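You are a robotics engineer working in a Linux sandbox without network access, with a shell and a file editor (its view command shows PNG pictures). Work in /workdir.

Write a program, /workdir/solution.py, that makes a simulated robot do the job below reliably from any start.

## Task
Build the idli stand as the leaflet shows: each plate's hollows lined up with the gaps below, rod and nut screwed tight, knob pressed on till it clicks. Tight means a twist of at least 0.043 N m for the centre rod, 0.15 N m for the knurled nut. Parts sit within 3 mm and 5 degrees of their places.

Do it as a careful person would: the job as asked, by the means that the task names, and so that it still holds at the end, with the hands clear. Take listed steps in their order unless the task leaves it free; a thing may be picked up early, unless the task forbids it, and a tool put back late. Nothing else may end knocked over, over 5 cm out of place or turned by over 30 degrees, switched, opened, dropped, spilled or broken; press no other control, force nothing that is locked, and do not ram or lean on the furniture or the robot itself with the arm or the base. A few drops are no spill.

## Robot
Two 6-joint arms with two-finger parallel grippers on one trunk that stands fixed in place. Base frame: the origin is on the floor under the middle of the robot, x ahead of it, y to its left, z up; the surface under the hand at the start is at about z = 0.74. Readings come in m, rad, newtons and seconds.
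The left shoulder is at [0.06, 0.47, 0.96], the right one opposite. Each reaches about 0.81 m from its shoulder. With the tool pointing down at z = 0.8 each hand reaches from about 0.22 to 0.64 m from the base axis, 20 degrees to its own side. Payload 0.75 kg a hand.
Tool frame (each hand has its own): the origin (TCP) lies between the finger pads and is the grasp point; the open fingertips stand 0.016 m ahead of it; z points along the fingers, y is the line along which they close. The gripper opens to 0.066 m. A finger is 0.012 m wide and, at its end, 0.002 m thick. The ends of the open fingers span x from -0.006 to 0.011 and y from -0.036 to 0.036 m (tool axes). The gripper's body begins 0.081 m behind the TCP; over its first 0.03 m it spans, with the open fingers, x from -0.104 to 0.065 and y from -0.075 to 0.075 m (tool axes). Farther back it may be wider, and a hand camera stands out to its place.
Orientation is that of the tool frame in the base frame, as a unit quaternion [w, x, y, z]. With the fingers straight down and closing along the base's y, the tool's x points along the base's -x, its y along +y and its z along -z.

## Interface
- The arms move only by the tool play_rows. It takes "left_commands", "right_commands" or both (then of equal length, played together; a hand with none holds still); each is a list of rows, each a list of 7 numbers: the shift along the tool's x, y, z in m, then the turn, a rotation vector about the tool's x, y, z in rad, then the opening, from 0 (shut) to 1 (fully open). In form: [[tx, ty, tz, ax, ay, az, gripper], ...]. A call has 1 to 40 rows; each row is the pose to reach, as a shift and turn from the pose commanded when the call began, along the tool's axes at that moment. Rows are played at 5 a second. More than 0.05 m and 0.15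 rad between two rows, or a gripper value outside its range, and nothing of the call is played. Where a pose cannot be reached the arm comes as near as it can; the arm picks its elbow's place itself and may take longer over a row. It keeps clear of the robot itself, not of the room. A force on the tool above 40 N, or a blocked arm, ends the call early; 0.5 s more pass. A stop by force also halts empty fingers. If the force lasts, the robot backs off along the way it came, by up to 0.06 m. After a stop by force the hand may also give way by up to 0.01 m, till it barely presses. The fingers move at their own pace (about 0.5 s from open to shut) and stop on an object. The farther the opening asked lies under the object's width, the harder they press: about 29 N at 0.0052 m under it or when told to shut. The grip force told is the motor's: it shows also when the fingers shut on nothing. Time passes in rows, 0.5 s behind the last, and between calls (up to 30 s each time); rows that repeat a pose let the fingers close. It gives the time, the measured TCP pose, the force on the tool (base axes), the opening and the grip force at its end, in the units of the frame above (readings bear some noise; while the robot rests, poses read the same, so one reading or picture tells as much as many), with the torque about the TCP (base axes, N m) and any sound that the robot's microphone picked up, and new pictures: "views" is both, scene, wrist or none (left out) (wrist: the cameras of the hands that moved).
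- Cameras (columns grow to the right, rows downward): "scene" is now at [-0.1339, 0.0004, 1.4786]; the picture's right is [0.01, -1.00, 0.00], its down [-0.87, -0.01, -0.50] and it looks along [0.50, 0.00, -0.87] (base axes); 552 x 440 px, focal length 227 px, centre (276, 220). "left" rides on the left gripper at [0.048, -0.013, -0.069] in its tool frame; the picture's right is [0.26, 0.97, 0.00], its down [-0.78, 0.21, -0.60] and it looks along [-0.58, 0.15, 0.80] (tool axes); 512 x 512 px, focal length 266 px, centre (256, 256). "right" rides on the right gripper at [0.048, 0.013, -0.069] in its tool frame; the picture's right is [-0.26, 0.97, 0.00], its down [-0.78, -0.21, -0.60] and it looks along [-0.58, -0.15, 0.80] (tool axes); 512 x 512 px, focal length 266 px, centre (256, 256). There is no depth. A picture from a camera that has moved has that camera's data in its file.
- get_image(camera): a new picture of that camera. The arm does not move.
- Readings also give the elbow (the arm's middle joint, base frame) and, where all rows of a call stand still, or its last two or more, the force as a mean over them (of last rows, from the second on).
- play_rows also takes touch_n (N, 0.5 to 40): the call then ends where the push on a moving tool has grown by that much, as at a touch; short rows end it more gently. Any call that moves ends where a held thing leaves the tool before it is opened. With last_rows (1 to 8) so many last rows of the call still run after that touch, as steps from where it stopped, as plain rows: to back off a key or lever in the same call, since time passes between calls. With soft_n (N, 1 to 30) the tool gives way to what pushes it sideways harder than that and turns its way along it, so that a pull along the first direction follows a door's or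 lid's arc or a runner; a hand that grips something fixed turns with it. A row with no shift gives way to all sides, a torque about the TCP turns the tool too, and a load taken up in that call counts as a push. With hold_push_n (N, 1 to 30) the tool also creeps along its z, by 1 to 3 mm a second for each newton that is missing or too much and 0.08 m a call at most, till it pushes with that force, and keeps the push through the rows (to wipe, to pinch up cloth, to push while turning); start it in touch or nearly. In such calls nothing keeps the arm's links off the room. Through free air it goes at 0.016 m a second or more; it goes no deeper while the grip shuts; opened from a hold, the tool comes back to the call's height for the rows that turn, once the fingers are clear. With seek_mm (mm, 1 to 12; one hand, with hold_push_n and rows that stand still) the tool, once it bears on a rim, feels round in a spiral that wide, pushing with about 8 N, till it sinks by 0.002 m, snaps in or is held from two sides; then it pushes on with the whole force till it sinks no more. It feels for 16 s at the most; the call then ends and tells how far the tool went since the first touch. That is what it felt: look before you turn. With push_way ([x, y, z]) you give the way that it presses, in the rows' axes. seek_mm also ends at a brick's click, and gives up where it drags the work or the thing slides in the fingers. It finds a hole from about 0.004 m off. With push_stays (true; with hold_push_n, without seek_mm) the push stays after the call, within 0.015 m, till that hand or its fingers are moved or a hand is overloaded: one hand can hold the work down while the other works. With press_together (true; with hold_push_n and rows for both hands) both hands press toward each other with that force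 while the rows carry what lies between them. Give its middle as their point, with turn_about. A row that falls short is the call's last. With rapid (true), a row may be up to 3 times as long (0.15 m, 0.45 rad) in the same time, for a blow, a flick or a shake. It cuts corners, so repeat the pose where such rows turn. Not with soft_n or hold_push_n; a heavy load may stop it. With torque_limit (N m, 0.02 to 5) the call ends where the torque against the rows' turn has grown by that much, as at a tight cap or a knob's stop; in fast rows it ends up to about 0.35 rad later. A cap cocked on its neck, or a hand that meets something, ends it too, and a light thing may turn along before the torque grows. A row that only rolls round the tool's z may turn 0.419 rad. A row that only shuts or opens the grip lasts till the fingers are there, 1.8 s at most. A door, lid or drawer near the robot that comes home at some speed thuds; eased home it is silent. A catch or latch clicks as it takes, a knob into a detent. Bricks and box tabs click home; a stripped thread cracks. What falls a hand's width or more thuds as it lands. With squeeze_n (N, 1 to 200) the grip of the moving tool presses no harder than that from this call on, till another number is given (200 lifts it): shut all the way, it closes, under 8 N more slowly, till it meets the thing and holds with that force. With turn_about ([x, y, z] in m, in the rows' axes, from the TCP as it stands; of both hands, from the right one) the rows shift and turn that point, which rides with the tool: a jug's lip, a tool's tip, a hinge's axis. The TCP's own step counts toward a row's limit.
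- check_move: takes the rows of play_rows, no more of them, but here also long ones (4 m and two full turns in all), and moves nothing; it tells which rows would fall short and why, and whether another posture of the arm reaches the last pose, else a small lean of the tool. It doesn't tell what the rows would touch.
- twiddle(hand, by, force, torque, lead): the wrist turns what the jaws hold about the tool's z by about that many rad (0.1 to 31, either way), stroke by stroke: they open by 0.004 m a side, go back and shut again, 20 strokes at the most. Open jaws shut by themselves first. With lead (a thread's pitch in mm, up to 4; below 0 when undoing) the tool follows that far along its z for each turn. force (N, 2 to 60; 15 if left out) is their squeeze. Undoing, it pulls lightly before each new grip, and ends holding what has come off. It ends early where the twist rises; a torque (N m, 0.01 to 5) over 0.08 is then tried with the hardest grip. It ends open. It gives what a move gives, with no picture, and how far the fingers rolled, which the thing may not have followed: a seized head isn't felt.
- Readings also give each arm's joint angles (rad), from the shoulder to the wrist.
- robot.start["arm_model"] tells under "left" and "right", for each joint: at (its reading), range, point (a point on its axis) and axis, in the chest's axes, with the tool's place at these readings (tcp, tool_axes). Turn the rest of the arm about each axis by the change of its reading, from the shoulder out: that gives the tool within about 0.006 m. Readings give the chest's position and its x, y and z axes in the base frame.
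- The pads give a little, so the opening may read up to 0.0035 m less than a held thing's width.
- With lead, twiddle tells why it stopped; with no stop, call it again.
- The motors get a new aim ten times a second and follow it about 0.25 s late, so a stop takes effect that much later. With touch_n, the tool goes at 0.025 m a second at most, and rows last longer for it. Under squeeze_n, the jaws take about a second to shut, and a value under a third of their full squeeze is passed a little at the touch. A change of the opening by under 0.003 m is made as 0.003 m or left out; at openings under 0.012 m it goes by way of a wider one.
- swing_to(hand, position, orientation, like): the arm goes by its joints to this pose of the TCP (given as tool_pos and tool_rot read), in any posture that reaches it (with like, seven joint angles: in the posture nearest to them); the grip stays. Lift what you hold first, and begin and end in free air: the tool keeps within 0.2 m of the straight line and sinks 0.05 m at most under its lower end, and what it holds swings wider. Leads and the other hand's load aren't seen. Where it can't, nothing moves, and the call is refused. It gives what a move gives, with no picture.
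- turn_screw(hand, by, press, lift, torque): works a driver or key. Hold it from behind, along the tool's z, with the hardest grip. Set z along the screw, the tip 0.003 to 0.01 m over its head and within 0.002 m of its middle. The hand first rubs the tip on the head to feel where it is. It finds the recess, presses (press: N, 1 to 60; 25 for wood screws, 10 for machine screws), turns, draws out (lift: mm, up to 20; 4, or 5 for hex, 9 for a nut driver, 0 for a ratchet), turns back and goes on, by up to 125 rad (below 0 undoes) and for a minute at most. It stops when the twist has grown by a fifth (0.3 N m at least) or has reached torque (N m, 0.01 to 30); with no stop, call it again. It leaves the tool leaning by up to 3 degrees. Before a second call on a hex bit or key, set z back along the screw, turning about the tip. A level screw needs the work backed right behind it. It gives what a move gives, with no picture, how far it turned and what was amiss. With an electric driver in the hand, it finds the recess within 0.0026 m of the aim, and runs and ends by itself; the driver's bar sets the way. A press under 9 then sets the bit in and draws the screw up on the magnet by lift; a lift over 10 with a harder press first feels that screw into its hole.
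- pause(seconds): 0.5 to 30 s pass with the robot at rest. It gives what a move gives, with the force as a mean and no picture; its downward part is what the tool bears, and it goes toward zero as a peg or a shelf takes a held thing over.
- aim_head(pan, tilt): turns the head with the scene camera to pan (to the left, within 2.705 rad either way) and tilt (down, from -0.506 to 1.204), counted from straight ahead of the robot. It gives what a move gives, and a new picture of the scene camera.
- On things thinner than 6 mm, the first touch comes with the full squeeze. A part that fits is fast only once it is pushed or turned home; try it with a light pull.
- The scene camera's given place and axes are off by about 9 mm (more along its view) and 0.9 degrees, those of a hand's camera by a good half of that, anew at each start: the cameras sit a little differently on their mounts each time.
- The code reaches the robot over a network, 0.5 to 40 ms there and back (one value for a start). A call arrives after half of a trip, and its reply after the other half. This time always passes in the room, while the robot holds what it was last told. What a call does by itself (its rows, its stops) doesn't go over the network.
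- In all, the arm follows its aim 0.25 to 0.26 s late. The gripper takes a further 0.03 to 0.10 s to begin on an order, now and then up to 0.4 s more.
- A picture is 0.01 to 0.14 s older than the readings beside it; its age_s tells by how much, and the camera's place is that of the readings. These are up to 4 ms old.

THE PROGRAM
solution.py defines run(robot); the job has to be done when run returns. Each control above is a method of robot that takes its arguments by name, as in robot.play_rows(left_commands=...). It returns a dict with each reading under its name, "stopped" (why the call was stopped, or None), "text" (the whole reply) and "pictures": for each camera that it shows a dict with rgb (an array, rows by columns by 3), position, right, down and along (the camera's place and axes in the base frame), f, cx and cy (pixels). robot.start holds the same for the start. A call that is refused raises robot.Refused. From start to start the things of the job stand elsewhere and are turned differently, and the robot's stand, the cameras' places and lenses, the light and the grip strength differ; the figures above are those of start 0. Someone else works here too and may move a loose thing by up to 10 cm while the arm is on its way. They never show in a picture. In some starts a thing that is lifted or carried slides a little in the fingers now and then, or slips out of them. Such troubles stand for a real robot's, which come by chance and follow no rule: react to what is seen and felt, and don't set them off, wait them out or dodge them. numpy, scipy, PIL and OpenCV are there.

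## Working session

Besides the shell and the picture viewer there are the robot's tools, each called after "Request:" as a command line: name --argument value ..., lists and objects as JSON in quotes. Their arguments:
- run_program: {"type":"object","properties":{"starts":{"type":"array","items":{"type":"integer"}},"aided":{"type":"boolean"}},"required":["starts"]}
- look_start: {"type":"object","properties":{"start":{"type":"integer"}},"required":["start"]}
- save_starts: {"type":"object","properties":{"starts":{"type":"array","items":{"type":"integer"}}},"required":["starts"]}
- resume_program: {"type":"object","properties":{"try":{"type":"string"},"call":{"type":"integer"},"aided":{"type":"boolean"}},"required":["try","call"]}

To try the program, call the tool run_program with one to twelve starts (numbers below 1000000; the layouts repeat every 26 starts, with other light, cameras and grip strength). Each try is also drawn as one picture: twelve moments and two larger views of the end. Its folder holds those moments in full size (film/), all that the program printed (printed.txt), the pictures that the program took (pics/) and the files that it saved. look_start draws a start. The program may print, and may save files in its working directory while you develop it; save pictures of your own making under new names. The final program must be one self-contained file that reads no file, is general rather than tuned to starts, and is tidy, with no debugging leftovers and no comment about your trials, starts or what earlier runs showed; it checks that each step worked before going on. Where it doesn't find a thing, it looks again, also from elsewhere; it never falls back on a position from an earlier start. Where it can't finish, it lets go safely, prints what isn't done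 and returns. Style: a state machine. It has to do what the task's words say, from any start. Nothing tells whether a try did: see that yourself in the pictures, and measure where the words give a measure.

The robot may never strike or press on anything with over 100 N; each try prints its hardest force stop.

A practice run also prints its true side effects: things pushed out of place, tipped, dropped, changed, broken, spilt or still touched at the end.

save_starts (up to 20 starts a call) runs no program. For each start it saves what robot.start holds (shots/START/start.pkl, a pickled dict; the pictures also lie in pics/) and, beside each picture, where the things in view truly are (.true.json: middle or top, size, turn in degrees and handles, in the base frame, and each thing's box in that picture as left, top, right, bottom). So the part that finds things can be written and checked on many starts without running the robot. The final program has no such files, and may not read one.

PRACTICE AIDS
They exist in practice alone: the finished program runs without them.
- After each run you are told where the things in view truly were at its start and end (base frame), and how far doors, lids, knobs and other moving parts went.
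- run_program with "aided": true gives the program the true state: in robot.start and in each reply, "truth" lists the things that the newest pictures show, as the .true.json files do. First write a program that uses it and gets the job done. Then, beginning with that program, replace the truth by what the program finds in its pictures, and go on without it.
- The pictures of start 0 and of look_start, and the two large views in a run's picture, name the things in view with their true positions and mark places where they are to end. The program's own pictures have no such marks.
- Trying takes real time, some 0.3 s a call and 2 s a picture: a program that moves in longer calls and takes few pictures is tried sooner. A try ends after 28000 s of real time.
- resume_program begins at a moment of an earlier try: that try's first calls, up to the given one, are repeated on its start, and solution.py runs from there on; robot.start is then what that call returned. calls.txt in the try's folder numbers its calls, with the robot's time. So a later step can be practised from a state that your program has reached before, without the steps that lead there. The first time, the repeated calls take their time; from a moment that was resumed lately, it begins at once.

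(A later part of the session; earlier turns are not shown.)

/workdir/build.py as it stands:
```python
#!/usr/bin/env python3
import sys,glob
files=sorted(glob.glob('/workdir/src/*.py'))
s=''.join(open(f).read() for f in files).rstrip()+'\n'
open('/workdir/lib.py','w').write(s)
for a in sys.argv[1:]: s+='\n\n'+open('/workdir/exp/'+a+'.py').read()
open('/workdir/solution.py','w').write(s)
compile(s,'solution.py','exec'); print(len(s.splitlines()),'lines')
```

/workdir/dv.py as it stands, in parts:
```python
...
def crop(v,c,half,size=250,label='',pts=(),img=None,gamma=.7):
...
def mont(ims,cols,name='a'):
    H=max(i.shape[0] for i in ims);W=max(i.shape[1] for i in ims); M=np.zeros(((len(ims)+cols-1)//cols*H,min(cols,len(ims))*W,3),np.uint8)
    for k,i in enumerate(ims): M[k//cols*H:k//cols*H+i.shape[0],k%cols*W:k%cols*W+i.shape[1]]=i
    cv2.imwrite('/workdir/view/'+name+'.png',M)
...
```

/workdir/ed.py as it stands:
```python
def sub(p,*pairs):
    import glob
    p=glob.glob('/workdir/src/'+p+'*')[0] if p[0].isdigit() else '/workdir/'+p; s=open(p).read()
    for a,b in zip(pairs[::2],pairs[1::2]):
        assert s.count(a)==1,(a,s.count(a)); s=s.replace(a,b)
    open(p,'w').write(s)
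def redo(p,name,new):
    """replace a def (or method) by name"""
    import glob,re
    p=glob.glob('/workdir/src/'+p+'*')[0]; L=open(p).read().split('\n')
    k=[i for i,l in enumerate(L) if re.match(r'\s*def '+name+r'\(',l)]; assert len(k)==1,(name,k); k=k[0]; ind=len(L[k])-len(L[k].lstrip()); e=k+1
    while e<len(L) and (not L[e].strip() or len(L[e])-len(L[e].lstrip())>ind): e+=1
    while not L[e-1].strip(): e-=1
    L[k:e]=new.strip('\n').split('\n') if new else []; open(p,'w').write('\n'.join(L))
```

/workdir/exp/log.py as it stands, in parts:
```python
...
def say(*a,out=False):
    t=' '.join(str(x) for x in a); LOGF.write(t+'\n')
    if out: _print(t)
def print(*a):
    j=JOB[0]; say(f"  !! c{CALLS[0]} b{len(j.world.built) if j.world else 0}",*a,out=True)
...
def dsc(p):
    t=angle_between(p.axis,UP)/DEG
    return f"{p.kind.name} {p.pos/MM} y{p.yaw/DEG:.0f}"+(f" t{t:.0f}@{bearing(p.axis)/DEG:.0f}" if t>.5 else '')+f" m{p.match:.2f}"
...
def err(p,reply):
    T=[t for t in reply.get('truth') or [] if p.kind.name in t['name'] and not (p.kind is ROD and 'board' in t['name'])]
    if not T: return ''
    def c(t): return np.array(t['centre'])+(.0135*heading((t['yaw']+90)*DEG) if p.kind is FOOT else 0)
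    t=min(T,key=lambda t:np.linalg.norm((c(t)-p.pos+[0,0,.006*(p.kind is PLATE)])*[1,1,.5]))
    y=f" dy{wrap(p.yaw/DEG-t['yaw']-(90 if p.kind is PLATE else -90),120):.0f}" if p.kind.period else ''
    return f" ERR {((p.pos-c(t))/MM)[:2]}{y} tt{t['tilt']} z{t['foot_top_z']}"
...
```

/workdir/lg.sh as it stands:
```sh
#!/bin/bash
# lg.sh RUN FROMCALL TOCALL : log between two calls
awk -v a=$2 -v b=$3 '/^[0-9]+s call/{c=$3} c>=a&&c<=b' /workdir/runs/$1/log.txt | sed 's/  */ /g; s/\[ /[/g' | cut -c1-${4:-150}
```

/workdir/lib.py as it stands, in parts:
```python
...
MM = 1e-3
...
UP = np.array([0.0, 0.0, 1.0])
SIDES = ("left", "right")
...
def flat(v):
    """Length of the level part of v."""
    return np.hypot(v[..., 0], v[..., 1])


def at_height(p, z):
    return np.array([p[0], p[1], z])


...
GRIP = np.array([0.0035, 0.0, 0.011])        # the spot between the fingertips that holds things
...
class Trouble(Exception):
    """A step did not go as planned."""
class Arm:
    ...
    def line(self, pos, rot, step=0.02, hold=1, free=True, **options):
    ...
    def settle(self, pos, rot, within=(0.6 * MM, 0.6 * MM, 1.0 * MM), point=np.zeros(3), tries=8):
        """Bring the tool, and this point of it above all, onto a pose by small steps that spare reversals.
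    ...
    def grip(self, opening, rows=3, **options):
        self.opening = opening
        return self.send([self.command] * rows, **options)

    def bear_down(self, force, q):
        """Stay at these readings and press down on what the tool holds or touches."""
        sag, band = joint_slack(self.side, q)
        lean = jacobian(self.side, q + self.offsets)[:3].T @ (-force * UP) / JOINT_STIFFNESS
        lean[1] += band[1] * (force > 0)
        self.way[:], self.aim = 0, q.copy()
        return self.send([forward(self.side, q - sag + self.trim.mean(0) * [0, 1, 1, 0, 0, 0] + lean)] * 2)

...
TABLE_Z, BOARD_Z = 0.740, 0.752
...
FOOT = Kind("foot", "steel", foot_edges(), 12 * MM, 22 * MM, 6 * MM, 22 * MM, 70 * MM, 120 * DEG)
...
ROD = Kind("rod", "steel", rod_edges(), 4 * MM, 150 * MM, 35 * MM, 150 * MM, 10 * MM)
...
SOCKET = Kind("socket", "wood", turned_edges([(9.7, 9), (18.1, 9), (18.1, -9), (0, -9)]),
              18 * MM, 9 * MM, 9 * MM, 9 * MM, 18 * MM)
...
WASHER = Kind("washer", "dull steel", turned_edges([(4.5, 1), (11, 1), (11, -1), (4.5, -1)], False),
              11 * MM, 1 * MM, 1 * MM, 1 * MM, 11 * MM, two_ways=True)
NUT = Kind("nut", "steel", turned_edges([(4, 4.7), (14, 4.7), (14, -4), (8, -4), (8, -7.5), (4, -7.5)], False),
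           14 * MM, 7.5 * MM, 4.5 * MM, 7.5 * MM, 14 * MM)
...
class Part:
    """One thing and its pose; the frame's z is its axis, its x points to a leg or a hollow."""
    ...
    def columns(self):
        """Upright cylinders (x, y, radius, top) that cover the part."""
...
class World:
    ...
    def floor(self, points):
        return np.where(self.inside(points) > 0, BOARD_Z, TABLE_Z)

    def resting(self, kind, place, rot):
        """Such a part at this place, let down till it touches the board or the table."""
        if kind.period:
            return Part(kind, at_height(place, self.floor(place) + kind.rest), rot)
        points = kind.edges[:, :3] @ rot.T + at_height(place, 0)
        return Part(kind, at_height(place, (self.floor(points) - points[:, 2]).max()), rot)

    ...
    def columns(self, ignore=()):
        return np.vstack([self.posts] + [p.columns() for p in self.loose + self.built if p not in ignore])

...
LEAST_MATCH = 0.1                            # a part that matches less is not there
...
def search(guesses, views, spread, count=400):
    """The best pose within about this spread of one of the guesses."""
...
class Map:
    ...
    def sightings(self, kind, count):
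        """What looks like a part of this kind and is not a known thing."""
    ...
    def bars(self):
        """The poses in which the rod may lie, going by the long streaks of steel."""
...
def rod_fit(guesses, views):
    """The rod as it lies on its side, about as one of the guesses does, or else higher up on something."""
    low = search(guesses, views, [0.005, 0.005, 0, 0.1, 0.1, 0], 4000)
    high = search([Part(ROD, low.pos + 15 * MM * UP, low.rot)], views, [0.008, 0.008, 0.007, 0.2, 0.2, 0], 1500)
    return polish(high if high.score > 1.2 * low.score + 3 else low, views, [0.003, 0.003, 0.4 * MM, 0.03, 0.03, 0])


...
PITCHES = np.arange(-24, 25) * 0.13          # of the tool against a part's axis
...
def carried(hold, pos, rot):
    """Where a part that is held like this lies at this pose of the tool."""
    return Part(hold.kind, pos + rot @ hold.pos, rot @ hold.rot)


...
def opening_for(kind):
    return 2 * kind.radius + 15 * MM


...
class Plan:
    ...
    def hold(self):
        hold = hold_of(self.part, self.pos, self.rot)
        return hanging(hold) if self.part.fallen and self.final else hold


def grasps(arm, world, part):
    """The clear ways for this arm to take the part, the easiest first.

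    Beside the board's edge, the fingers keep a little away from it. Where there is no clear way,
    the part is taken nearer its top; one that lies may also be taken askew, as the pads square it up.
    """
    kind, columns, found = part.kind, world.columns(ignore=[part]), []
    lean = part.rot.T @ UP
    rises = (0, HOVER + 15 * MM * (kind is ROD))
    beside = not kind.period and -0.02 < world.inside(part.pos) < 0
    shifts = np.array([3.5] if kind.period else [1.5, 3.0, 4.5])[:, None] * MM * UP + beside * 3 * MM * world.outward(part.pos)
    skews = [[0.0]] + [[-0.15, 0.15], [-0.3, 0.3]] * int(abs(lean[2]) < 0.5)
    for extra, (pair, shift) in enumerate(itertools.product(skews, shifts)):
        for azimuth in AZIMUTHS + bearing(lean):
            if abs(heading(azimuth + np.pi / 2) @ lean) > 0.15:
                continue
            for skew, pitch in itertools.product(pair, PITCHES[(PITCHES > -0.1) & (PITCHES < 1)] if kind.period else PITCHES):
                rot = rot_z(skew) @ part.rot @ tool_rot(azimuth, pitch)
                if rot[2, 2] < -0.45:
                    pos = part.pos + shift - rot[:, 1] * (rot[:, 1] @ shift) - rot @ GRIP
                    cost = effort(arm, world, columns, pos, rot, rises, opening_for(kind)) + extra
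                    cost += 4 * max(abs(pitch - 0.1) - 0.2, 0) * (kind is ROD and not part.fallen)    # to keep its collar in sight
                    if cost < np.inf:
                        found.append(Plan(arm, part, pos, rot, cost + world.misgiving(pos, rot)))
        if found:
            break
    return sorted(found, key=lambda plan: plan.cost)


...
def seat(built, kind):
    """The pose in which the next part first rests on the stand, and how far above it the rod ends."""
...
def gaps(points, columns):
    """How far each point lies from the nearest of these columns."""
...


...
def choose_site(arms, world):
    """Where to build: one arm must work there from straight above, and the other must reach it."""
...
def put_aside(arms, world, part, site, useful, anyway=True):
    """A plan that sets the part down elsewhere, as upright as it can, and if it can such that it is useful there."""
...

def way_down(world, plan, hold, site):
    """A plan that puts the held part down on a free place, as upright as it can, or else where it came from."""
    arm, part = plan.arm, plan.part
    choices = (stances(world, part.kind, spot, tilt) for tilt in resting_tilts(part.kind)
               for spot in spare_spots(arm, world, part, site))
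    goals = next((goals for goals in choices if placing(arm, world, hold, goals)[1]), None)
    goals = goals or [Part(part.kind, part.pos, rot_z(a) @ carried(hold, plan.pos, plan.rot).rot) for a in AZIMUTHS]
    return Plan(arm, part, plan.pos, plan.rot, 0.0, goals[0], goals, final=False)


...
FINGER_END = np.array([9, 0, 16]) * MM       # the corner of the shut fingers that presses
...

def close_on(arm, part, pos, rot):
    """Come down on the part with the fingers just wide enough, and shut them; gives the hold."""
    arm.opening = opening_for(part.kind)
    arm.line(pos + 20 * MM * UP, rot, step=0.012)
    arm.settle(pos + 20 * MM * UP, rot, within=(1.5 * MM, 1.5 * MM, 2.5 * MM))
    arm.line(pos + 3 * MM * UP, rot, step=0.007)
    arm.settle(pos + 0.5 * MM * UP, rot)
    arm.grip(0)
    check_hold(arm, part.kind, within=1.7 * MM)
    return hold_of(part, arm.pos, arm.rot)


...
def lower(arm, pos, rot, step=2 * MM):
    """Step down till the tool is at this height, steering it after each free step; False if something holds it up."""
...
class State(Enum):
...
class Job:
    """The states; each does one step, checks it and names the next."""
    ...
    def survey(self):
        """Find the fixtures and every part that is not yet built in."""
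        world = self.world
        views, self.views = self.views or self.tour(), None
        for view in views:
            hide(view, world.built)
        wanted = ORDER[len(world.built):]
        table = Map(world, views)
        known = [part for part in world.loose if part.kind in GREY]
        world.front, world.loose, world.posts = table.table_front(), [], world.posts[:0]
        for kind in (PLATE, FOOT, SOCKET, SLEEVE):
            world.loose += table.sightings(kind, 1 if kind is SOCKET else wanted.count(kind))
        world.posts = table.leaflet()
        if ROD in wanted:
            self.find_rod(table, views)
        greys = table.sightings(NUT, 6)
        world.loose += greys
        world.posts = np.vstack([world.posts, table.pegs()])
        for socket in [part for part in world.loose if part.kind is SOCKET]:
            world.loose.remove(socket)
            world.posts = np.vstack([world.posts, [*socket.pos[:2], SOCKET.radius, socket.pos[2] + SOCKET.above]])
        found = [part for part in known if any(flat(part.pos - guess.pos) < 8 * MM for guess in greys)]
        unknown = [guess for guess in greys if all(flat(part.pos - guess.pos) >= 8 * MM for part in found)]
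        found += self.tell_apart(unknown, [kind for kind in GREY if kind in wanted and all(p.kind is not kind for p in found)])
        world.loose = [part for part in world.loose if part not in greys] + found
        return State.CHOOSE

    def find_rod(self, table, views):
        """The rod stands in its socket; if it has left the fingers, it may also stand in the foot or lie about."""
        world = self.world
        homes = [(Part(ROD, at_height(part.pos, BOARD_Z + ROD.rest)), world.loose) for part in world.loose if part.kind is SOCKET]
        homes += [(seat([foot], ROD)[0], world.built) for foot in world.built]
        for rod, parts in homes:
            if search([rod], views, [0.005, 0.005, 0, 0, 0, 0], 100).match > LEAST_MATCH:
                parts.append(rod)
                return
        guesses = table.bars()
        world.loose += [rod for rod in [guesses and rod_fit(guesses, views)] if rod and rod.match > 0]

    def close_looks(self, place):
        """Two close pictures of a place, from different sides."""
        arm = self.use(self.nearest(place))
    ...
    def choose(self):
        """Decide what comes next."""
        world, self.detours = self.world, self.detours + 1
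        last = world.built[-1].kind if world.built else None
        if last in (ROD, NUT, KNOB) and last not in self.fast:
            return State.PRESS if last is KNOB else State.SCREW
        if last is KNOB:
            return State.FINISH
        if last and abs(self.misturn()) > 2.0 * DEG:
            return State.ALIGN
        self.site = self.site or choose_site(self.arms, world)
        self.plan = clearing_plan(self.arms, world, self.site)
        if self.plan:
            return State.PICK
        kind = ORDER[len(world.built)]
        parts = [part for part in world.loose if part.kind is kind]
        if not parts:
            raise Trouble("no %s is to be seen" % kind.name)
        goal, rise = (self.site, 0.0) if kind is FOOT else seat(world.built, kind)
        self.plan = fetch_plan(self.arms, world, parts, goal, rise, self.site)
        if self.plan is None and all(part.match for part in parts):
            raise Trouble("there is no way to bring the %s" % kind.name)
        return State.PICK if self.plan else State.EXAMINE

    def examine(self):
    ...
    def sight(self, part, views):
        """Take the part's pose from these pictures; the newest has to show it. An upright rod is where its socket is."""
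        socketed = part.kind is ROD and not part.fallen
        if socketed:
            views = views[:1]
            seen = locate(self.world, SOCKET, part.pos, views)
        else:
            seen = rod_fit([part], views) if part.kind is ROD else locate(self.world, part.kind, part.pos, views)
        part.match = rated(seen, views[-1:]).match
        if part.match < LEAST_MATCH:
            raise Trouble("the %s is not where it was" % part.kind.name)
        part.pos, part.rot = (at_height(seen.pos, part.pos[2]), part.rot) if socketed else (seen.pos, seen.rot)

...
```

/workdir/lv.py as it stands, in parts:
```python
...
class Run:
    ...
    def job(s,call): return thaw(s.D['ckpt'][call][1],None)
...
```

```bash
cd /workdir; for s in 62:183 56:126 61:167 60:97 65:96; do echo == $s; ./lg.sh 059_start${s%:*} ${s#*:} 999 170 | grep -v -E "^ pic|found (plate|sleeve|nut|knob|washer)|settle|travel miss|SURVEY|CHOOSE b|RECOVER" | head -24; done; sed -n 1,60p dv.py
```

```text
== 62:183
 found rod [477.8 34.5 756.8] y169 t87@-56 m0.47
 plan left rod [477.8 34.5 756.8] y169 t87@-56 m0.47 pitch 0.30 cost 0.4 
519s call 222 PICK built 1
 stand foot [393.4 104.2 773.8] y70 m0.91 ERR [2. 0.9] dy-0 tt0 z[0.752, 0.78] mis0.0
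 saw rod [471.9 41.8 756.8] y107 t76@-55 m0.70 ERR [40.9 -51.2] tt97 z[0.741, 0.791]
 saw rod [471.9 42.5 756.8] y114 t69@-55 m0.73 ERR [40.9 -50.5] tt97 z[0.741, 0.791]
 grip 0 z770.5 F[6. -5.6 -0.3] Tz-0.01 gap7.0 fg24.8
 tug z784.9 push -6
586s call 240 HANG_ROD built 1
 grip 0 z986.6 F[8.1 -8.9 -0.2] Tz-0.01 gap7.5 fg8.1
 grip 0 z987.2 F[4. -4.2 -3.1] Tz0.03 gap7.5 fg5.3
 grip 0 z987.5 F[4.6 -4.7 -2.1] Tz-0.02 gap7.0 fg25.4
 hold [2. -0.1 12.6] by [0. -0.1 0. ] [0.3 0. 0. ] m0.34 ERR [-1.4 3. ] tt9 z[0.816, 1.003]
599s call 247 PLANT_ROD built 1
 hold [1.8 -0. 12.6] by [-0.2 0. 0. ] [-0.1 -5.4 -0. ] m0.68 ERR [-0.8 2.9] tt9 z[0.814, 1.001]
 stand foot [393.5 104.1 773.9] y70 m0.70 ERR [2.1 0.8] dy0 tt0 z[0.752, 0.78] mis0.0
 lower z950.7 True [0.3 -0.1 0.4] 933:-1/-6 785:-6/-6 971:-4/2 966:1/3 961:1/4 954:-0/3 951:0/-1
 lower z934.7 False [1.2 -1.5 16.4] 951:3/3 951:6/8
 hold [3.5 -0. 20.8] by [-0. 0. 0.] [-0.1 -0.3 -0. ] m0.68 ERR [3.7 -2.6] tt3 z[0.82, 1.007]
 stand foot [393.4 104. 773.9] y70 m0.69 ERR [2. 0.7] dy0 tt0 z[0.752, 0.78] mis0.0
 lower z959.1 True [-0.4 -1. -0.4] 982:-2/1 975:-1/2 969:1/3 965:2/2 959:-1/2
 lower z943.1 False [1.6 -1.1 8.5] 956:0/3 953:-0/-1 951:2/3 952:5/7
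 lower z950.5 False [0.3 -2.8 0.5] 963:-0/-3 956:-2/0 951:1/4 951:2/3 951:4/5 951:6/8
 grip 23 z952.1 F[-1.5 1.7 -3.2] Tz-0.01 gap23.1 fg0.0
== 56:126
 found rod [401.6 -17.6 756.9] y-49 t98@-77 m0.62
 plan left rod [401.6 -17.6 756.9] y-49 t98@-77 m0.62 pitch 0.30 cost 0.4 
414s call 165 PICK built 1
 stand foot [344.6 63.5 773.9] y27 m0.81 ERR [-10.3 0.6] dy-0 tt0 z[0.752, 0.78] mis0.0
 saw rod [405.4 -26. 756.9] y-11 t93@-77 m0.82 ERR [6.4 -62. ] tt97 z[0.742, 0.791]
 saw rod [405.3 -26.3 756.9] y-3 t93@-77 m0.38 ERR [6.3 -62.3] tt97 z[0.742, 0.791]
 grip 0 z770.4 F[1.5 -1.6 4.7] Tz0.00 gap7.0 fg33.1
 tug z788.6 push -2
476s call 179 HANG_ROD built 1
 grip 0 z983.8 F[7.5 -10.2 -0.1] Tz0.03 gap7.4 fg7.9
 grip 0 z983.7 F[7.5 -10.4 -0.4] Tz0.01 gap7.6 fg3.6
 grip 0 z983.9 F[5.2 -7.6 -1.9] Tz0.00 gap7.0 fg33.1
 hold [1.7 -0. 12.1] by [0.1 -0. 0. ] [0.1 1.4 0. ] m0.43 ERR [-8.6 -1.6] tt2 z[0.81, 0.996]
489s call 186 PLANT_ROD built 1
 hold [1.8 -0. 12.2] by [0. 0. 0.] [0. -0. 0.] m0.62 ERR [-9.5 -0.7] tt4 z[0.812, 0.999]
 stand foot [345.2 63.6 774. ] y27 m0.70 ERR [-9.7 0.7] dy-0 tt0 z[0.752, 0.78] mis0.0
 lower z950.1 False [1. -2.6 2.9] 931:-3/-6 789:-2/-2 976:2/2 970:-0/3 965:1/3 959:-0/3 953:0/5 953:3/8
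 lower z934.1 False [1.4 -3.1 18.9] 953:6/10
 hold [5.2 0.1 22.4] by [0. 0.1 -0.1] [-0.5 -0.9 0. ] m0.61 ERR [-9. -0.8] tt3 z[0.824, 1.01]
 stand foot [345.3 63.8 773.9] y27 m0.64 ERR [-9.6 0.9] dy-0 tt0 z[0.752, 0.78] mis0.0
 lower z961.0 True [-0.8 -1.7 -0.2] 986:0/2 980:0/3 973:-1/2 965:-3/2 963:2/3 961:2/2
 lower z945.0 False [3. -1.1 8.1] 959:1/3 956:0/3 954:1/2 954:3/5 953:5/7
 lower z952.0 True [-0.7 -3.2 0.2] 961:-1/-3 955:-2/0 953:1/-2 953:1/3 953:3/5 952:5/7
 grip 23 z952.7 F[-0.5 1. -2.9] Tz0.01 gap23.0 fg0.1
== 61:167
 found rod [351. -43.8 756.9] y-136 t96@-116 m0.77
 plan left rod [351. -43.8 756.9] y-136 t96@-116 m0.77 pitch 0.30 cost 0.5 
534s call 206 PICK built 1
 stand foot [372.3 77.3 773.9] y0 m0.81 ERR [-5.4 -2.4] dy0 tt0 z[0.752, 0.78] mis0.0
 saw rod [351.4 -44.5 756.9] y-70 t93@-116 m0.46 ERR [-37.6 -68.5] tt97 z[0.744, 0.787]
 saw rod [351.9 -43.6 756.9] y-48 t92@-116 m0.78 ERR [-37.1 -67.6] tt97 z[0.744, 0.787]
 grip 0 z769.7 F[-4.2 6.2 3.5] Tz0.06 gap6.5 fg30.6
 tug z786.4 push -6
598s call 220 HANG_ROD built 1
 grip 0 z983.3 F[6. -7. -1.6] Tz0.02 gap6.9 fg9.1
 grip 0 z983.7 F[5.9 -7. -1.7] Tz0.03 gap7.1 fg3.3
 grip 0 z983.9 F[4.9 -5.5 -1.6] Tz-0.02 gap6.5 fg31.0
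 hold [2.2 -0. 10.6] by [0.2 -0. 0. ] [0.1 4.4 0. ] m0.30 ERR [-2.3 -5.5] tt4 z[0.802, 0.988]
612s call 227 PLANT_ROD built 1
 hold [0.7 0.1 8.5] by [-1.5 0.1 -2.1] [1. 3.4 0. ] m0.70 ERR [-5.6 -1.3] tt1 z[0.805, 0.991]
 stand foot [371.8 77.6 773.9] y0 m0.83 ERR [-6. -2.1] dy0 tt0 z[0.752, 0.78] mis0.0
 lower z946.0 False [1.3 -1.8 15. ] 935:-1/-5 786:-3/-6 974:0/2 967:-1/2 962:0/2 961:5/9
 lower z930.0 False [2. -2.9 31.2] 961:9/10
 hold [8.6 0.2 27. ] by [-1.8 0.5 -2.5] [-1.4 -2.2 0. ] m0.65 ERR [-8.2 -1. ] tt3 z[0.822, 1.008]
 stand foot [371.6 77.9 774. ] y-0 m1.05 ERR [-6.2 -1.8] dy-0 tt0 z[0.752, 0.78] mis0.0
 lower z966.2 True [0.7 0.2 -1.9] 991:-1/-1 983:-1/3 977:-0/2 971:-0/3 967:1/3 964:-0/3
 lower z950.2 False [0.5 -0.8 11. ] 962:0/3 961:2/6
 lower z960.2 False [0.7 -1. 1.1] 976:2/-2 968:-3/0 962:-1/2 961:1/4 961:4/6
 grip 22 z961.7 F[0.7 -1.1 -2.6] Tz0.01 gap22.5 fg0.2
== 60:97
 found rod [488.8 122.1 756.9] y-166 t93@68 m0.74
 !! c136 b1 CHOOSE: there is no way to bring the rod
 found rod [488.7 122.1 756.9] y-166 t92@68 m0.70
 !! c174 b1 CHOOSE: there is no way to bring the rod
 found rod [489.1 122. 756.9] y-55 t92@68 m0.74
 !! c212 b1 CHOOSE: there is no way to bring the rod
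END built 1 calls 212 pics 76 clock 553 cpu 243 mem 269
== 65:96
 found rod [266.5 -413.3 772.6] y-156 t114@-7 m0.05
 !! c135 b1 CHOOSE: there is no way to bring the rod
 !! c173 b1 CHOOSE: no rod is to be seen
 !! c211 b1 CHOOSE: no rod is to be seen
END built 1 calls 211 pics 76 clock 576 cpu 244 mem 268
exec(open('/workdir/lib.py').read())
import pickle,glob,sys,time
np.set_printoptions(precision=2,suppress=True,linewidth=170)
KN={'foot':FOOT,'rod':ROD,'plate':PLATE,'sleeve':SLEEVE,'washer':WASHER,'nut':NUT,'knob':KNOB}
import os
def fakearm(side,c):
    a=Arm.__new__(Arm); a.side=side; a.base_error=np.zeros(6); a.note=lambda r:None; a.reply=None; a.opening=a.gap=.066; a.body=np.vstack([[.051,.013*(1 if side=="right" else -1),-.082,.02],HAND_BODY])
    if isinstance(c,dict): a.__dict__.update(c)
    else: a.offsets,a.mount_error,a.mount=c[:3]
    return a
def calof(a): return {k:getattr(a,k) for k in ('offsets','base_error','mount_error','mount','gains')}
def loadv(run,recal=False):
    R=glob.glob('/workdir/runs/'+run+'*/log.pkl')[0][:-7]
    D=pickle.load(open(R+'log.pkl','rb')); out=[]; D['s']=int(R.split('start')[-1][:-1]); D['R']=R
    if os.path.exists(R+'recal.pkl') and not recal: D['cal'],D['board']=pickle.load(open(R+'recal.pkl','rb'))
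    D['A']={h:fakearm(h,c) for h,c in D['cal'].items()}
    F=[f for f in sorted(glob.glob(R+'pics/*.png'),key=lambda f:int(f.split('/')[-1].split('_')[0])) if 'scene' not in f and '/000_' not in f]
    for e in D['views']:
        if e['rgb'] is None: e['rgb']=cv2.imread(F[e['n']])[...,::-1].copy(); assert e['side'] in F[e['n']]
        v=View(dict(rgb=e['rgb'],f=e['f'],cx=256,cy=256),e['pos'],e['axes']); v.tag=e['tag']; v.side=e['side']; v.q=e['q']; v.gap=e['gap']; v.e=e; v.arm=D['A'][v.side]; out.append(v)
    if recal:
        for a in D['A'].values(): a.offsets,a.base_error,a.mount_error=np.zeros((3,6))
        for v in out: v.pos,v.axes=v.arm.camera_at(v.q)
        D['board'],res=calibrate(out[:16],D['board']*[1,1,0]+[.02,-.02,0]); print(run,'miss',round(res,3),D['board']*1e3,*[a.base_error[:5]*1e3 for a in D['A'].values()])
        pickle.dump(({h:calof(a) for h,a in D['A'].items()},D['board']),open(R+'recal.pkl','wb'))
    for v in out:
        if not hasattr(v.arm,'fingers'): v.arm.fingers=finger_mask(v)
        v.pos,v.axes=v.arm.camera_at(v.q); v.hidden=v.arm.fingers; v.tool=v.arm.pose_at(v.q)
    return out,D
def show(v,p,half=None,size=250,label='',**kw):
    px,n,L,st=outline(p.kind,v,p.pos[None],p.rot[None]); px,L,st=px[0],L[0],st[0]
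    return crop(v,p.pos,half or p.kind.extent*1.25+.008,size,label or f'{v.tag} {p.match:.2f}',[px[(L>0)&(abs(st)>.5)],px[(L>0)&(abs(st)<=.5)]],**kw)
def rect(v,c,ex,ey,hw,hh,px,grid=5,label=''):
    a=np.arange(-hw,hw,1/px)+.5/px; b=np.arange(-hh,hh,1/px)+.5/px
    X=np.array(c)+(a[None,:,None]*ex-b[:,None,None]*ey)*1e-3
    im=sample(v.rgb,v.project(X)); im=(255*(im/255.)**.7).astype(np.uint8)[...,::-1].copy()
    for i in range(-(hw//grid)*grid,hw,grid):
        for j in range(-(hh//grid)*grid,hh,grid):
            cv2.circle(im,(int((i+hw)*px),int((j+hh)*px)),1 if (i or j) else 2,(0,0,255) if (i and j) else (0,255,255),-1)
    cv2.putText(im,label,(3,12),0,.45,(0,255,255),1)
    return im
def top(v,c,hw,px,grid=5,label=''): return rect(v,c,np.array([0,-1.,0]),np.array([1.,0,0]),hw,hw,px,grid,label)
def side(v,c,hw,hh,px,grid=5,label=''):
    d=unit(at_height(np.array(c)-v.pos,0)); return rect(v,c,np.cross(d,UP),UP,hw,hh,px,grid,label)
def crop(v,c,half,size=250,label='',pts=(),img=None,gamma=.7):
    u=v.project(np.array(c,float)); h=half*v.f/((np.array(c)-v.pos)@v.axes[2]); k=size/2/h
    src=(255*np.clip(v.colours()/230.,0,1)**gamma) if img is None else img
    M=np.array([[k,0,size/2-k*(u[0]-.5)-.5],[0,k,size/2-k*(u[1]-.5)-.5]])
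    im=np.clip(cv2.warpAffine(src.astype(np.float32),M,(size,size),flags=cv2.INTER_CUBIC),0,255).astype(np.uint8)
    im=(np.dstack([im]*3) if im.ndim==2 else im[...,::-1]).copy()
    for P,col in zip(pts,[(0,0,255),(0,255,255),(255,0,0),(255,0,255)]):
        P=np.asarray(P)
        if not len(P): continue
        for p in ((v.project(P) if P.shape[-1]==3 else P)-u)*k+size/2: cv2.circle(im,(int(p[0]*4-2),int(p[1]*4-2)),3,col,-1,cv2.LINE_AA,2)
    cv2.putText(im,label,(3,12),0,.42,(0,255,255),1); return im
def mont(ims,cols,name='a'):
    H=max(i.shape[0] for i in ims);W=max(i.shape[1] for i in ims); M=np.zeros(((len(ims)+cols-1)//cols*H,min(cols,len(ims))*W,3),np.uint8)
    for k,i in enumerate(ims): M[k//cols*H:k//cols*H+i.shape[0],k%cols*W:k%cols*W+i.shape[1]]=i
    cv2.imwrite('/workdir/view/'+name+'.png',M)
def plot(series,W=380,H=300,label='',lim=None):
```

```bash
cd /workdir && cat > /tmp/p.py <<'EOF'
from ed import *
sub('45','''    skews = [[0.0]]''','''    shifts = [shift + part.axis * way * MM for way in ((0, 14, -14, -28) if part.fallen else (0,)) for shift in shifts]
    skews = [[0.0]]''','''    the part is taken nearer its top; one that lies may also be taken askew, as the pads square it up.
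''','''    the part is taken nearer its top; one that lies may also be taken askew, as the pads square it up,
    and the rod at another place along it.
''','''def way_down(world''','''def freeing_plan(arms, world, parts, site):
    """A plan that takes away the nearest neighbour of these parts; None if none lies near enough to be in the way."""
    def distance(other):
        return min(gaps(part.pos[None], other.columns())[0] for part in parts if part is not other)

    others = [part for part in world.loose if part.kind not in (ROD, WASHER) and [part] != parts]
    plans = (put_aside(arms, world, other, site, lambda *_: True) for other in sorted(others, key=distance) if distance(other) < 0.05)
    return next(filter(None, plans), None)


def way_down(world''')
sub('60','''        if self.plan is None and all(part.match for part in parts):
            raise Trouble("there is no way to bring the %s" % kind.name)
        return State.PICK if self.plan else State.EXAMINE
''','''        if self.plan is None and not all(part.match for part in parts):
            return State.EXAMINE
        self.plan = self.plan or freeing_plan(self.arms, world, parts, self.site)
        if self.plan is None:
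            raise Trouble("there is no way to bring the %s" % kind.name)
        return State.PICK
''','''        socketed = part.kind is ROD and not part.fallen
''','''        socketed = part.kind is ROD and gaps(part.pos[None], self.world.posts)[0] < -10 * MM and not part.fallen
''','''An upright rod is where its socket is."""''','''A socket shows best where its rod is."""''')
redo('60','find_rod','''
    def find_rod(self, table, views):
        """The rod stands in its socket; once it has left the fingers, it may stand in the foot or anywhere, or lie."""
        world = self.world
        bases = [part for part in world.loose if part.kind is SOCKET] + world.built + table.sightings(NUT, 6)
        for base in bases:
            guess = seat([base], ROD)[0] if base.kind is FOOT else world.resting(ROD, base.pos, base.rot)
            rod = search([guess], views, [0.005, 0.005, 0, 0, 0, 0], 100)
            if rod.match > LEAST_MATCH:
                (world.built if base.kind is FOOT else world.loose).append(Part(ROD, rod.pos))
                return
        guesses = table.bars()
        world.loose += [rod for rod in [guesses and rod_fit(guesses, views)] if rod and rod.match > 2 * LEAST_MATCH]
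''')
sub('35','''        if kind.period:
            return Part(kind, at_height(place, self.floor(place) + kind.rest), rot)''','''        if kind.period or (kind is ROD and rot[2, 2] == 1):
            return Part(kind, at_height(place, self.floor(place) + kind.rest), rot)''')
EOF
python3 - < /tmp/p.py; ./build.py; cat > /tmp/t.py <<'EOF'
from lv import *
def survey(run,call):
    R=Run(run); j=R.job(call); E=[e for e in R.E if e['state']=='survey' and e['call']>=call][:16]
    V=[R[e['n']] for e in E]
    for v in V: v.arm=j.arms[SIDES.index(v.arm.side)]
    j.views=V; j.tell_apart=lambda *a:[]; t=time.time(); j.survey()
    rods=[p for p in j.world.loose if p.kind is ROD]; print(run,[dsc(p) for p in rods],len(j.world.built),'%.0fs'%(time.time()-t))
    j.choose(); p=j.plan; print('   ',p.arm.side,dsc(p.part),p.final,p.cost,p.hold.pos/MM)
for run in ('059_start60','059_start65','058_start56'):
    R=Run(run); c=[c for c,(n,_) in R.D['ckpt'].items() if n=='survey' and c>60][0]
    try: survey(run,c)
    except Trouble as e: print(e)
EOF
OMP_NUM_THREADS=1 python3 - < /tmp/t.py
```

```text
2215 lines
059_start60 ['rod [437.41  -2.28 902.  ] y0 m0.00'] 1 39s
    right rod [437.41  -2.28 902.  ] y0 m0.00 True 0.36190003339806626 [ 3.89  0.   12.45]
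059_start65 ['rod [426.99 175.33 902.  ] y0 m0.00'] 1 31s
    left rod [426.99 175.33 902.  ] y0 m0.00 True 0.030967851453339173 [ 3.5  0.  12.5]
058_start56 ['rod [334.38 125.49 902.  ] y0 m0.00'] 1 13s
    left rod [334.38 125.49 902.  ] y0 m0.00 True 0.11369729901774464 [ 3.5 -0.  12.5]
```

```bash
cd /workdir && cat > /tmp/p.py <<'EOF'
from ed import *
sub('35','''        if kind.period or (kind is ROD and rot[2, 2] == 1):
''','''        if kind.period:
''')
redo('60','find_rod','''
    def find_rod(self, table, views):
        """The rod stands in its socket; once it has left the fingers, it may stand in the foot or anywhere, or lie."""
        def standing(place):
            return search([Part(ROD, place)], views, [0.005, 0.005, 0, 0, 0, 0], 100)

        world = self.world
        rods = [standing(at_height(part.pos, BOARD_Z + ROD.rest)) for part in world.loose if part.kind is SOCKET]
        if world.mishaps or not rods or rods[0].match < 2 * LEAST_MATCH:
            rods += [standing(seat([foot], ROD)[0].pos) for foot in world.built]
            rods += [standing(at_height(spot.pos, world.floor(spot.pos) + ROD.rest)) for spot in table.sightings(NUT, 6)]
            rods += [rod_fit(guesses, views) for guesses in [table.bars()] if guesses]
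        rod = max(rods, key=lambda rod: rod.match, default=None)
        if rod and rod.match > 2 * LEAST_MATCH:
            planted = world.built and not rod.fallen and flat(rod.pos - world.built[0].pos) < 10 * MM
            (world.built if planted else world.loose).append(rod)
''')
sub('60','''        if world.mishaps or not rods or rods[0].match < 2 * LEAST_MATCH:''','''        if not rods or rods[0].match < 3 * LEAST_MATCH:''')
EOF
python3 - < /tmp/p.py; ./build.py; sed -i 's/^def survey(run,call):/_s=search\ndef search(g,*a):\n    r=_s(g,*a)\n    if r.kind is ROD: print("      ",dsc(r),int(r.score))\n    return r\nimport lv; lv.search=search\ndef survey(run,call):/' /tmp/t.py; OMP_NUM_THREADS=1 python3 - < /tmp/t.py
```

```text
2218 lines
       rod [436.92  52.29 902.  ] y0 m-0.03 -25
       rod [ 401.82 -110.81  930.  ] y0 m-0.19 -45
       rod [ 640.31 -312.95  902.  ] y0 m-0.08 -64
       rod [ 479.9  -318.55  902.  ] y0 m-0.17 -167
       rod [ 537.44 -208.46  902.  ] y0 m-0.07 -68
       rod [437.41  -2.28 902.  ] y0 m0.14 100
       rod [ 353.1  -618.25  890.  ] y0 m-0.46 -186
       rod [460.52  63.66 902.  ] y0 m-0.05 -46
       rod [488.74 121.55 756.88] y-169 t93@68 m0.75 704
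       rod [488.35 121.71 756.39] y167 t93@68 m0.75 702
059_start60 ['rod [488.78 122.12 756.89] y-174 t93@68 m0.74'] 1 68s
    right rod [488.78 122.12 756.89] y-174 t93@68 m0.74 True 13.314302466167819 [ -6.23   0.   -15.37]
       rod [403.88 225.44 902.  ] y0 m-0.06 -62
       rod [437.92 118.91 930.  ] y0 m-0.10 -44
       rod [353.86 -54.1  902.  ] y0 m-0.00 -2
       rod [340.32  80.3  902.  ] y0 m-0.14 -102
       rod [502.36 -34.98 902.  ] y0 m-0.02 -20
       rod [426.99 175.09 902.  ] y0 m0.39 311
       rod [ 274.22 -409.14  744.88] y-155 t110@-3 m-0.02 -2
       rod [ 263.99 -411.6   770.41] y-153 t116@-6 m0.10 9
059_start65 ['rod [426.99 175.09 902.  ] y0 m0.39'] 1 57s
    left rod [426.99 175.09 902.  ] y0 m0.39 True 0.03092706567720542 [ 3.5  0.  12.5]
       rod [334.38 125.54 902.  ] y0 m0.38 245
058_start56 ['rod [334.38 125.54 902.  ] y0 m0.38'] 1 11s
    left rod [334.38 125.54 902.  ] y0 m0.38 True 0.1136912473769111 [ 3.5 -0.  12.5]
```

```bash
cd /workdir && python3 - <<'EOF'
from ed import *
sub('60','key=lambda rod: rod.match, default=None)','key=lambda rod: rod.score, default=None)')
EOF
grep -n -B22 -A30 "washer is not in the fingers" runs/045_start19/log.txt | sed 's/  */ /g' | cut -c1-170 | grep -v "pic \|found \(plate\|sleeve\)"; ./lg.sh 056_start30 0 2000 | grep -A32 "plan .* washer" | grep -v "pic " | head -40
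```

```text
448- saw washer [ 501.3 -128.2 765.6] y-0 t8@60 m0.78 ERR [1.3 0.8] tt0 z[0.762, 0.764]
450- saw washer [ 501.5 -127.9 763.3] y-0 m0.47 ERR [1.5 1.1] tt0 z[0.762, 0.764]
451- settle [1. 0.1 0.6] 0.5deg
452- settle [ 0.4 -0. -0.6] 0.3deg
453- grip 0 z777.0 F[ 3.2 1.3 -1. ] Tz0.12 gap20.6 fg24.6
454-1438s call 800 THREAD built 12
456- hold [ 4.6 -0.1 13.1] by [-0.5 -0.1 -0.3] [-0. 0.6 0. ] m0.44 ERR [2.2 1.7] tt4 z[0.979, 0.983]
457- settle [ 0.3 -0.2 -2.3] 0.6deg
458- lower z967.1 False [2.3 3. 4.2] 977:1/-2 977:4/2 978:7/3 975:8/4 973:7/4 971:8/4 971:10/6
459- lower z967.1 False [2.1 2.4 1.3] 969:10/5 969:12/5 968:13/6
460- lower z967.1 True [ 1.4 0.9 -1.2]
461- lower z946.1 False [ 2.1 1.9 19.9] 966:17/9
462- lower z946.1 False [ 1.7 1.3 19.8]
463- lower z946.1 False [ 2.3 2.5 20.1]
464- lower z946.1 False [ 2.1 2.4 19.9]
465- lower z946.1 False [ 1.7 1.4 19.7]
466- lower z946.1 False [ 2.3 2.1 19.7]
467- lower z948.1 False [ 2.3 2.1 17.7]
468- lower z939.1 False [ 2.3 2.1 26.7]
469: !! c830 b12 THREAD: the washer is not in the fingers
470-1482s call 830 RECOVER built 12
471- grip 23 z966.1 F[ 0.8 2. -0.7] Tz0.04 gap23.2 fg0.1
472-1486s call 833 SURVEY built 12
489- found nut [ 644.6 -170. 759.6] y0 m0.68
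490- found knob [387.1 -61.7 772.4] y0 m0.42
491-1569s call 870 CHOOSE built 12
492- !! c870 b12 CHOOSE: no washer is to be seen
493-1569s call 870 RECOVER built 12
494-1578s call 872 SURVEY built 12
496- travel miss [-1.7 -4.2 -2.2]
 plan right washer [434.6 -133.2 763.4] y-0 m0.78 pitch 0.52 cost 3.0 
1578s call 727 PICK built 12
 saw washer [434.8 -132.9 763. ] y0 m0.77 ERR [-10.2 2.1] tt0 z[0.762, 0.764]
 saw washer [434.6 -133. 763.3] y0 m0.79 ERR [-10.4 2. ] tt0 z[0.762, 0.764]
 settle [-1.3 -0.3 -0.4] 0.3deg push 3 F 4
 settle [-0.3 0.3 0.4] 0.3deg push -5 F 6
 grip 0 z777.1 F[-1. -0.3 -0.8] Tz-0.07 gap20.5 fg33.1
 tug z796.0 push -5
1607s call 739 THREAD built 12
 travel miss [-1.3 1.2 -5.5]
 hold [3.9 0. 13.4] by [-0.3 0. -0.1] [-0. -0. 0.] m0.76 ERR [-9.9 1.4] tt0 z[0.976, 0.978]
 lower z977.6 True [-0.7 0.3 -1.1] 796:-1/-5 985:-2/0 979:-0/-0 979:2/2 978:3/4 977:3/3
 lower z964.6 True [0.7 -0.4 -1.6] 974:1/1 971:-0/2 970:1/4 963:-4/3
 lower z947.6 True [0.4 -0. -0.2] 960:3/2 955:4/5 949:0/3 947:0/4
 lower z958.6 True [0.4 -0. -11.2]
 lower z947.6 True [0.4 -0. -0.2]
 lower z939.6 False [0.4 0.8 5.4] 945:1/5 945:3/9
 grip 37 z945.3 F[2. 4. 0.4] Tz-0.02 gap36.5 fg0.1
1635s call 760 INSPECT built 13
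 stand plate [346.2 66. 909.6] y91 m0.43 ERR [-10.8 2. ] dy1 tt0 z[0.891, 0.915] mis0.0
1639s call 763 CHOOSE built 13
 plan right nut [391.9 -148.2 759.5] y0 m0.85 pitch 0.52 cost 2.3 
1639s call 763 PICK built 13
 saw nut [391.8 -148.1 759.4] y-0 m0.93 ERR [-10.2 1.9] tt0 z[0.752, 0.764]
 saw nut [391.6 -148. 759.8] y-0 m0.91 ERR [-10.4 2. ] tt0 z[0.752, 0.764]
 settle [0.7 0.6 2.3] 0.3deg push 3 F 3
 settle [0.2 -0.3 0.5] 0.3deg push -5 F 5
```

```bash
cd /workdir && cat > /tmp/p.py <<'EOF'
from ed import *
sub('50','''def close_on(arm, part, pos, rot):
    """Come down on the part with the fingers just wide enough, and shut them; gives the hold."""
    arm.opening = opening_for(part.kind)
''','''def close_on(arm, part, pos, rot):
    """Come down on the part with the fingers just wide enough, and shut them; gives the hold.

    A washer that is off its peg is pinched by the fingers' lowest corners, which first feel for the board.
    """
    arm.opening = opening_for(part.kind)
    flush = part.kind is WASHER and part.pos[2] < BOARD_Z + 5 * MM
    if flush:
        corner = [GRIP[0] - np.clip(rot[2, 0] * 20, -5, 5) * MM, 0, FINGER_END[2] - 1 * MM]
        pos = at_height(part.pos - rot @ corner, pos[2])
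''','''    arm.settle(pos + 0.5 * MM * UP, rot)
    arm.grip(0)
''','''    arm.settle(pos + (0.5 + 2.5 * flush) * MM * UP, rot)
    if flush:
        lower(arm, pos - 8 * MM * UP, rot)
        arm.bear_down(1, arm.q)
    arm.grip(0)
''')
EOF
python3 - < /tmp/p.py
cat > exp/e3.py <<'EOF'
# drop the washer on purpose, then take it from the board at several pitches
N=[0]; ALLP=PITCHES; SEQ=[0.0,0.26,0.52,0.78,-0.26,0.13]
def choose3(j):
    w=j.world; j.site=j.site or choose_site(j.arms,w)
    ws=[p for p in w.loose if p.kind is WASHER]
    if not ws: raise Trouble('no washer')
    G['PITCHES']=np.array([SEQ[N[0]-1]]) if N[0] else ALLP
    j.plan=put_aside(j.arms,w,ws[0],j.site,lambda *a:True)
    if not j.plan: N[0]+=1; say('no plan',out=True); return State.CHOOSE
    return State.PICK
Job.choose=choose3
_pick=Job.pick
def pick3(j):
    try: return _pick(j)
    finally: N[0]+=1
Job.pick=pick3
_bring=Job.bring
def bring3(j,goals,rise):
    a=j.plan.arm
    if N[0]==1:
        a.line(a.pos+[.012,0.01,0],a.rot); a.grip(0.04); j.robot.pause(seconds=2); raise Trouble('dropped on purpose')
    r=_bring(j,goals,rise); say('held at pitch',G['PITCHES'],j.hold.pos/MM,'m%.2f'%j.hold.match,err(carried(j.hold,a.pos,a.rot),a.reply),'gap',a.gap,out=True); j.troubles=0
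    return r
Job.bring=bring3
STOP=lambda j,s: (N[0]>len(SEQ) and s in('choose','survey')) or j.troubles>4
EOF
./build.py log e3
```

```text
2359 lines
```

Request:
run_program --starts '[52,56]' --aided true

```text
start 52: the program ran to its end; ended at 340 s after 118 calls; force stops 0; side effects: none; picture: runs/060_start52/film.png
truly, at the start (base frame, m): three-legged stand foot middle [0.522, 0.0, 0.766], turned -90.0 degrees; idli plate middle [0.581, 0.35, 0.764], turned -80.0 degrees; spacer sleeve middle [0.439, 0.229, 0.759], turned 120.0 degrees; idli plate middle [0.387, 0.417, 0.762], turned -154.0 degrees; spacer sleeve middle [0.371, 0.175, 0.759], turned -36.0 degrees; idli plate middle [0.582, 0.167, 0.764], turned -172.0 degrees; spacer sleeve middle [0.343, -0.117, 0.759], turned -90.0 degrees; idli plate middle [0.667, -0.344, 0.762], turned -83.0 degrees; spacer sleeve middle [0.315, 0.06, 0.747], turned 15.0 degrees; idli plate middle [0.39, -0.419, 0.762], turned -24.0 degrees; spacer sleeve middle [0.367, -0.012, 0.759], turned -143.0 degrees; wide washer middle [0.495, -0.135, 0.763], turned -90.0 degrees; centre rod middle [0.395, 0.125, 0.845], turned -90.0 degrees; knurled nut middle [0.418, 0.025, 0.758], turned -167.0 degrees; black lifting knob middle [0.675, -0.134, 0.753], turned -150.0 degrees; green work board middle [0.495, 0.0, 0.755], turned -90.0 degrees
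truly, at the end (base frame, m): three-legged stand foot middle [0.522, 0.0, 0.766], turned -90.0 degrees; idli plate middle [0.581, 0.35, 0.764], turned -80.0 degrees; idli plate middle [0.387, 0.417, 0.762], turned -153.0 degrees; idli plate middle [0.582, 0.167, 0.764], turned -172.0 degrees; idli plate middle [0.667, -0.344, 0.762], turned -83.0 degrees; idli plate middle [0.39, -0.419, 0.762], turned -24.0 degrees; wide washer middle [0.503, -0.125, 0.76], turned -82.0 degrees; centre rod middle [0.395, 0.125, 0.845], turned -90.0 degrees; knurled nut middle [0.418, 0.025, 0.758], turned -167.0 degrees; black lifting knob middle [0.675, -0.134, 0.753], turned -150.0 degrees; green work board middle [0.495, 0.0, 0.755], turned -90.0 degrees
  !! c73 b0 SET_DOWN: dropped on purpose
no plan
no plan
no plan
no plan
no plan
no plan
END built 0 calls 118 pics 42 clock 340 cpu 80 mem 242

start 56: the program ran to its end; ended at 349 s after 136 calls; force stops 0; side effects: none; picture: runs/060_start56/film.png
truly, at the start (base frame, m): three-legged stand foot middle [0.461, -0.009, 0.766], turned 92.0 degrees; idli plate middle [0.531, 0.35, 0.764], turned -80.0 degrees; spacer sleeve middle [0.328, 0.068, 0.759], turned -39.0 degrees; idli plate middle [0.339, 0.423, 0.762], turned -88.0 degrees; spacer sleeve middle [0.377, -0.085, 0.759], turned 107.0 degrees; idli plate middle [0.52, 0.175, 0.764], turned -50.0 degrees; spacer sleeve middle [0.261, -0.208, 0.747], turned -180.0 degrees; idli plate middle [0.58, -0.413, 0.764], turned 127.0 degrees; spacer sleeve middle [0.308, -0.171, 0.759], turned -11.0 degrees; idli plate middle [0.334, -0.368, 0.764], turned 23.0 degrees; spacer sleeve middle [0.337, -0.072, 0.759], turned 147.0 degrees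; wide washer middle [0.445, -0.135, 0.763], turned -90.0 degrees; centre rod middle [0.345, 0.125, 0.845], turned -90.0 degrees; knurled nut middle [0.402, -0.15, 0.758], turned 87.0 degrees; black lifting knob middle [0.566, -0.071, 0.765], turned -50.0 degrees; green work board middle [0.445, 0.0, 0.755], turned -90.0 degrees
truly, at the end (base frame, m): three-legged stand foot middle [0.461, -0.009, 0.766], turned 92.0 degrees; idli plate middle [0.531, 0.35, 0.764], turned -80.0 degrees; idli plate middle [0.339, 0.423, 0.762], turned -88.0 degrees; idli plate middle [0.52, 0.175, 0.764], turned -50.0 degrees; idli plate middle [0.58, -0.413, 0.764], turned 127.0 degrees; idli plate middle [0.334, -0.368, 0.764], turned 23.0 degrees; wide washer middle [0.487, -0.278, 0.762], turned -11.0 degrees; centre rod middle [0.345, 0.125, 0.845], turned -90.0 degrees; knurled nut middle [0.402, -0.15, 0.758], turned 87.0 degrees; black lifting knob middle [0.566, -0.071, 0.765], turned -50.0 degrees; green work board middle [0.445, 0.0, 0.755], turned -90.0 degrees
  !! c68 b0 SET_DOWN: dropped on purpose
no plan
no plan
no plan
held at pitch [0.8] [ 7.2 -0.  11. ] m1.06  ERR [-10.2   1.5] tt92 z[0.792, 0.821] gap 0.0209
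no plan
no plan
END built 0 calls 136 pics 45 clock 349 cpu 81 mem 239
```

```bash
cd /workdir && for s in 52:73 56:68; do echo == $s; ./lg.sh 060_start${s%:*} ${s#*:} 999 170 | grep -v -E "found (plate|sleeve|nut|knob|rod|foot)|settle|travel miss|SURVEY|CHOOSE b|RECOVER" | tail -n +14 | head -30; done; cat > /tmp/t.py <<'EOF'
from lv import *
ims=[]
for run in ('060_start52','060_start56'):
    R=Run(run); E=[e for e in R.E if e['state']=='survey'][-2:]
    for e in E:
        v=R[e['n']]; T=[t for t in e['truth'] if 'washer' in t['name']][0]; print(T['centre'],T['tilt'],T['foot_top_z']); ims.append(crop(v,T['centre'],.03))
mont(ims,4)
EOF
python3 - < /tmp/t.py
```

```text
== 52:73
 pic 37 l
 pic 38 l
 pic 39 l
 pic 40 r
 pic 41 r
 found washer [501.7 -128.4 749.8] y-0 t8@-171 m0.37
no plan
no plan
no plan
no plan
no plan
no plan
END built 0 calls 118 pics 42 clock 340 cpu 80 mem 242
== 56:68
 pic 37 l
 pic 38 l
 pic 39 l
 pic 40 r
 pic 41 r
 found washer [447.5 -127.3 756.2] y-4 t29@38 m0.48
no plan
no plan
no plan
312s call 113 PICK built 0
 pic 42 r
 saw washer [447.3 -126.8 757. ] y-5 t29@34 m0.67 ERR [-9.7 2.2] tt32 z[0.75, 0.767]
 pic 43 r
 saw washer [447.4 -126.8 756.6] y-6 t30@33 m0.42 ERR [-9.6 2.2] tt32 z[0.75, 0.767]
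 lower z761.7 False [0.8 0.6 8.4] 795:-0/-1 771:-0/-0 770:1/8
 grip 0 z770.2 F[-5.1 -4.8 5. ] Tz-0.02 gap20.9 fg33.0
 tug z789.9 push -4
333s call 125 SET_DOWN built 0
 pic 44 r
 hold [7.2 -0. 11. ] by [-1.4 -0. -0.7] [-0. 2.2 -0. ] m1.06 ERR [-10.2 1.5] tt92 z[0.792, 0.821]
held at pitch [0.8] [7.2 -0. 11. ] m1.06 ERR [-10.2 1.5] tt92 z[0.792, 0.821] gap 0.0209
 lower z764.1 False [1.2 1.2 2. ] 790:-0/-4 768:-0/-1 766:1/1 766:2/10
 grip 37 z766.5 F[-1.6 -0.7 2. ] Tz-0.11 gap36.9 fg0.3
no plan
no plan
END built 0 calls 136 pics 45 clock 349 cpu 81 mem 239
[0.503, -0.125, 0.76] 38 [0.749, 0.77]
[0.503, -0.125, 0.76] 38 [0.749, 0.77]
[0.457, -0.129, 0.758] 32 [0.75, 0.767]
[0.457, -0.129, 0.758] 32 [0.75, 0.767]
```

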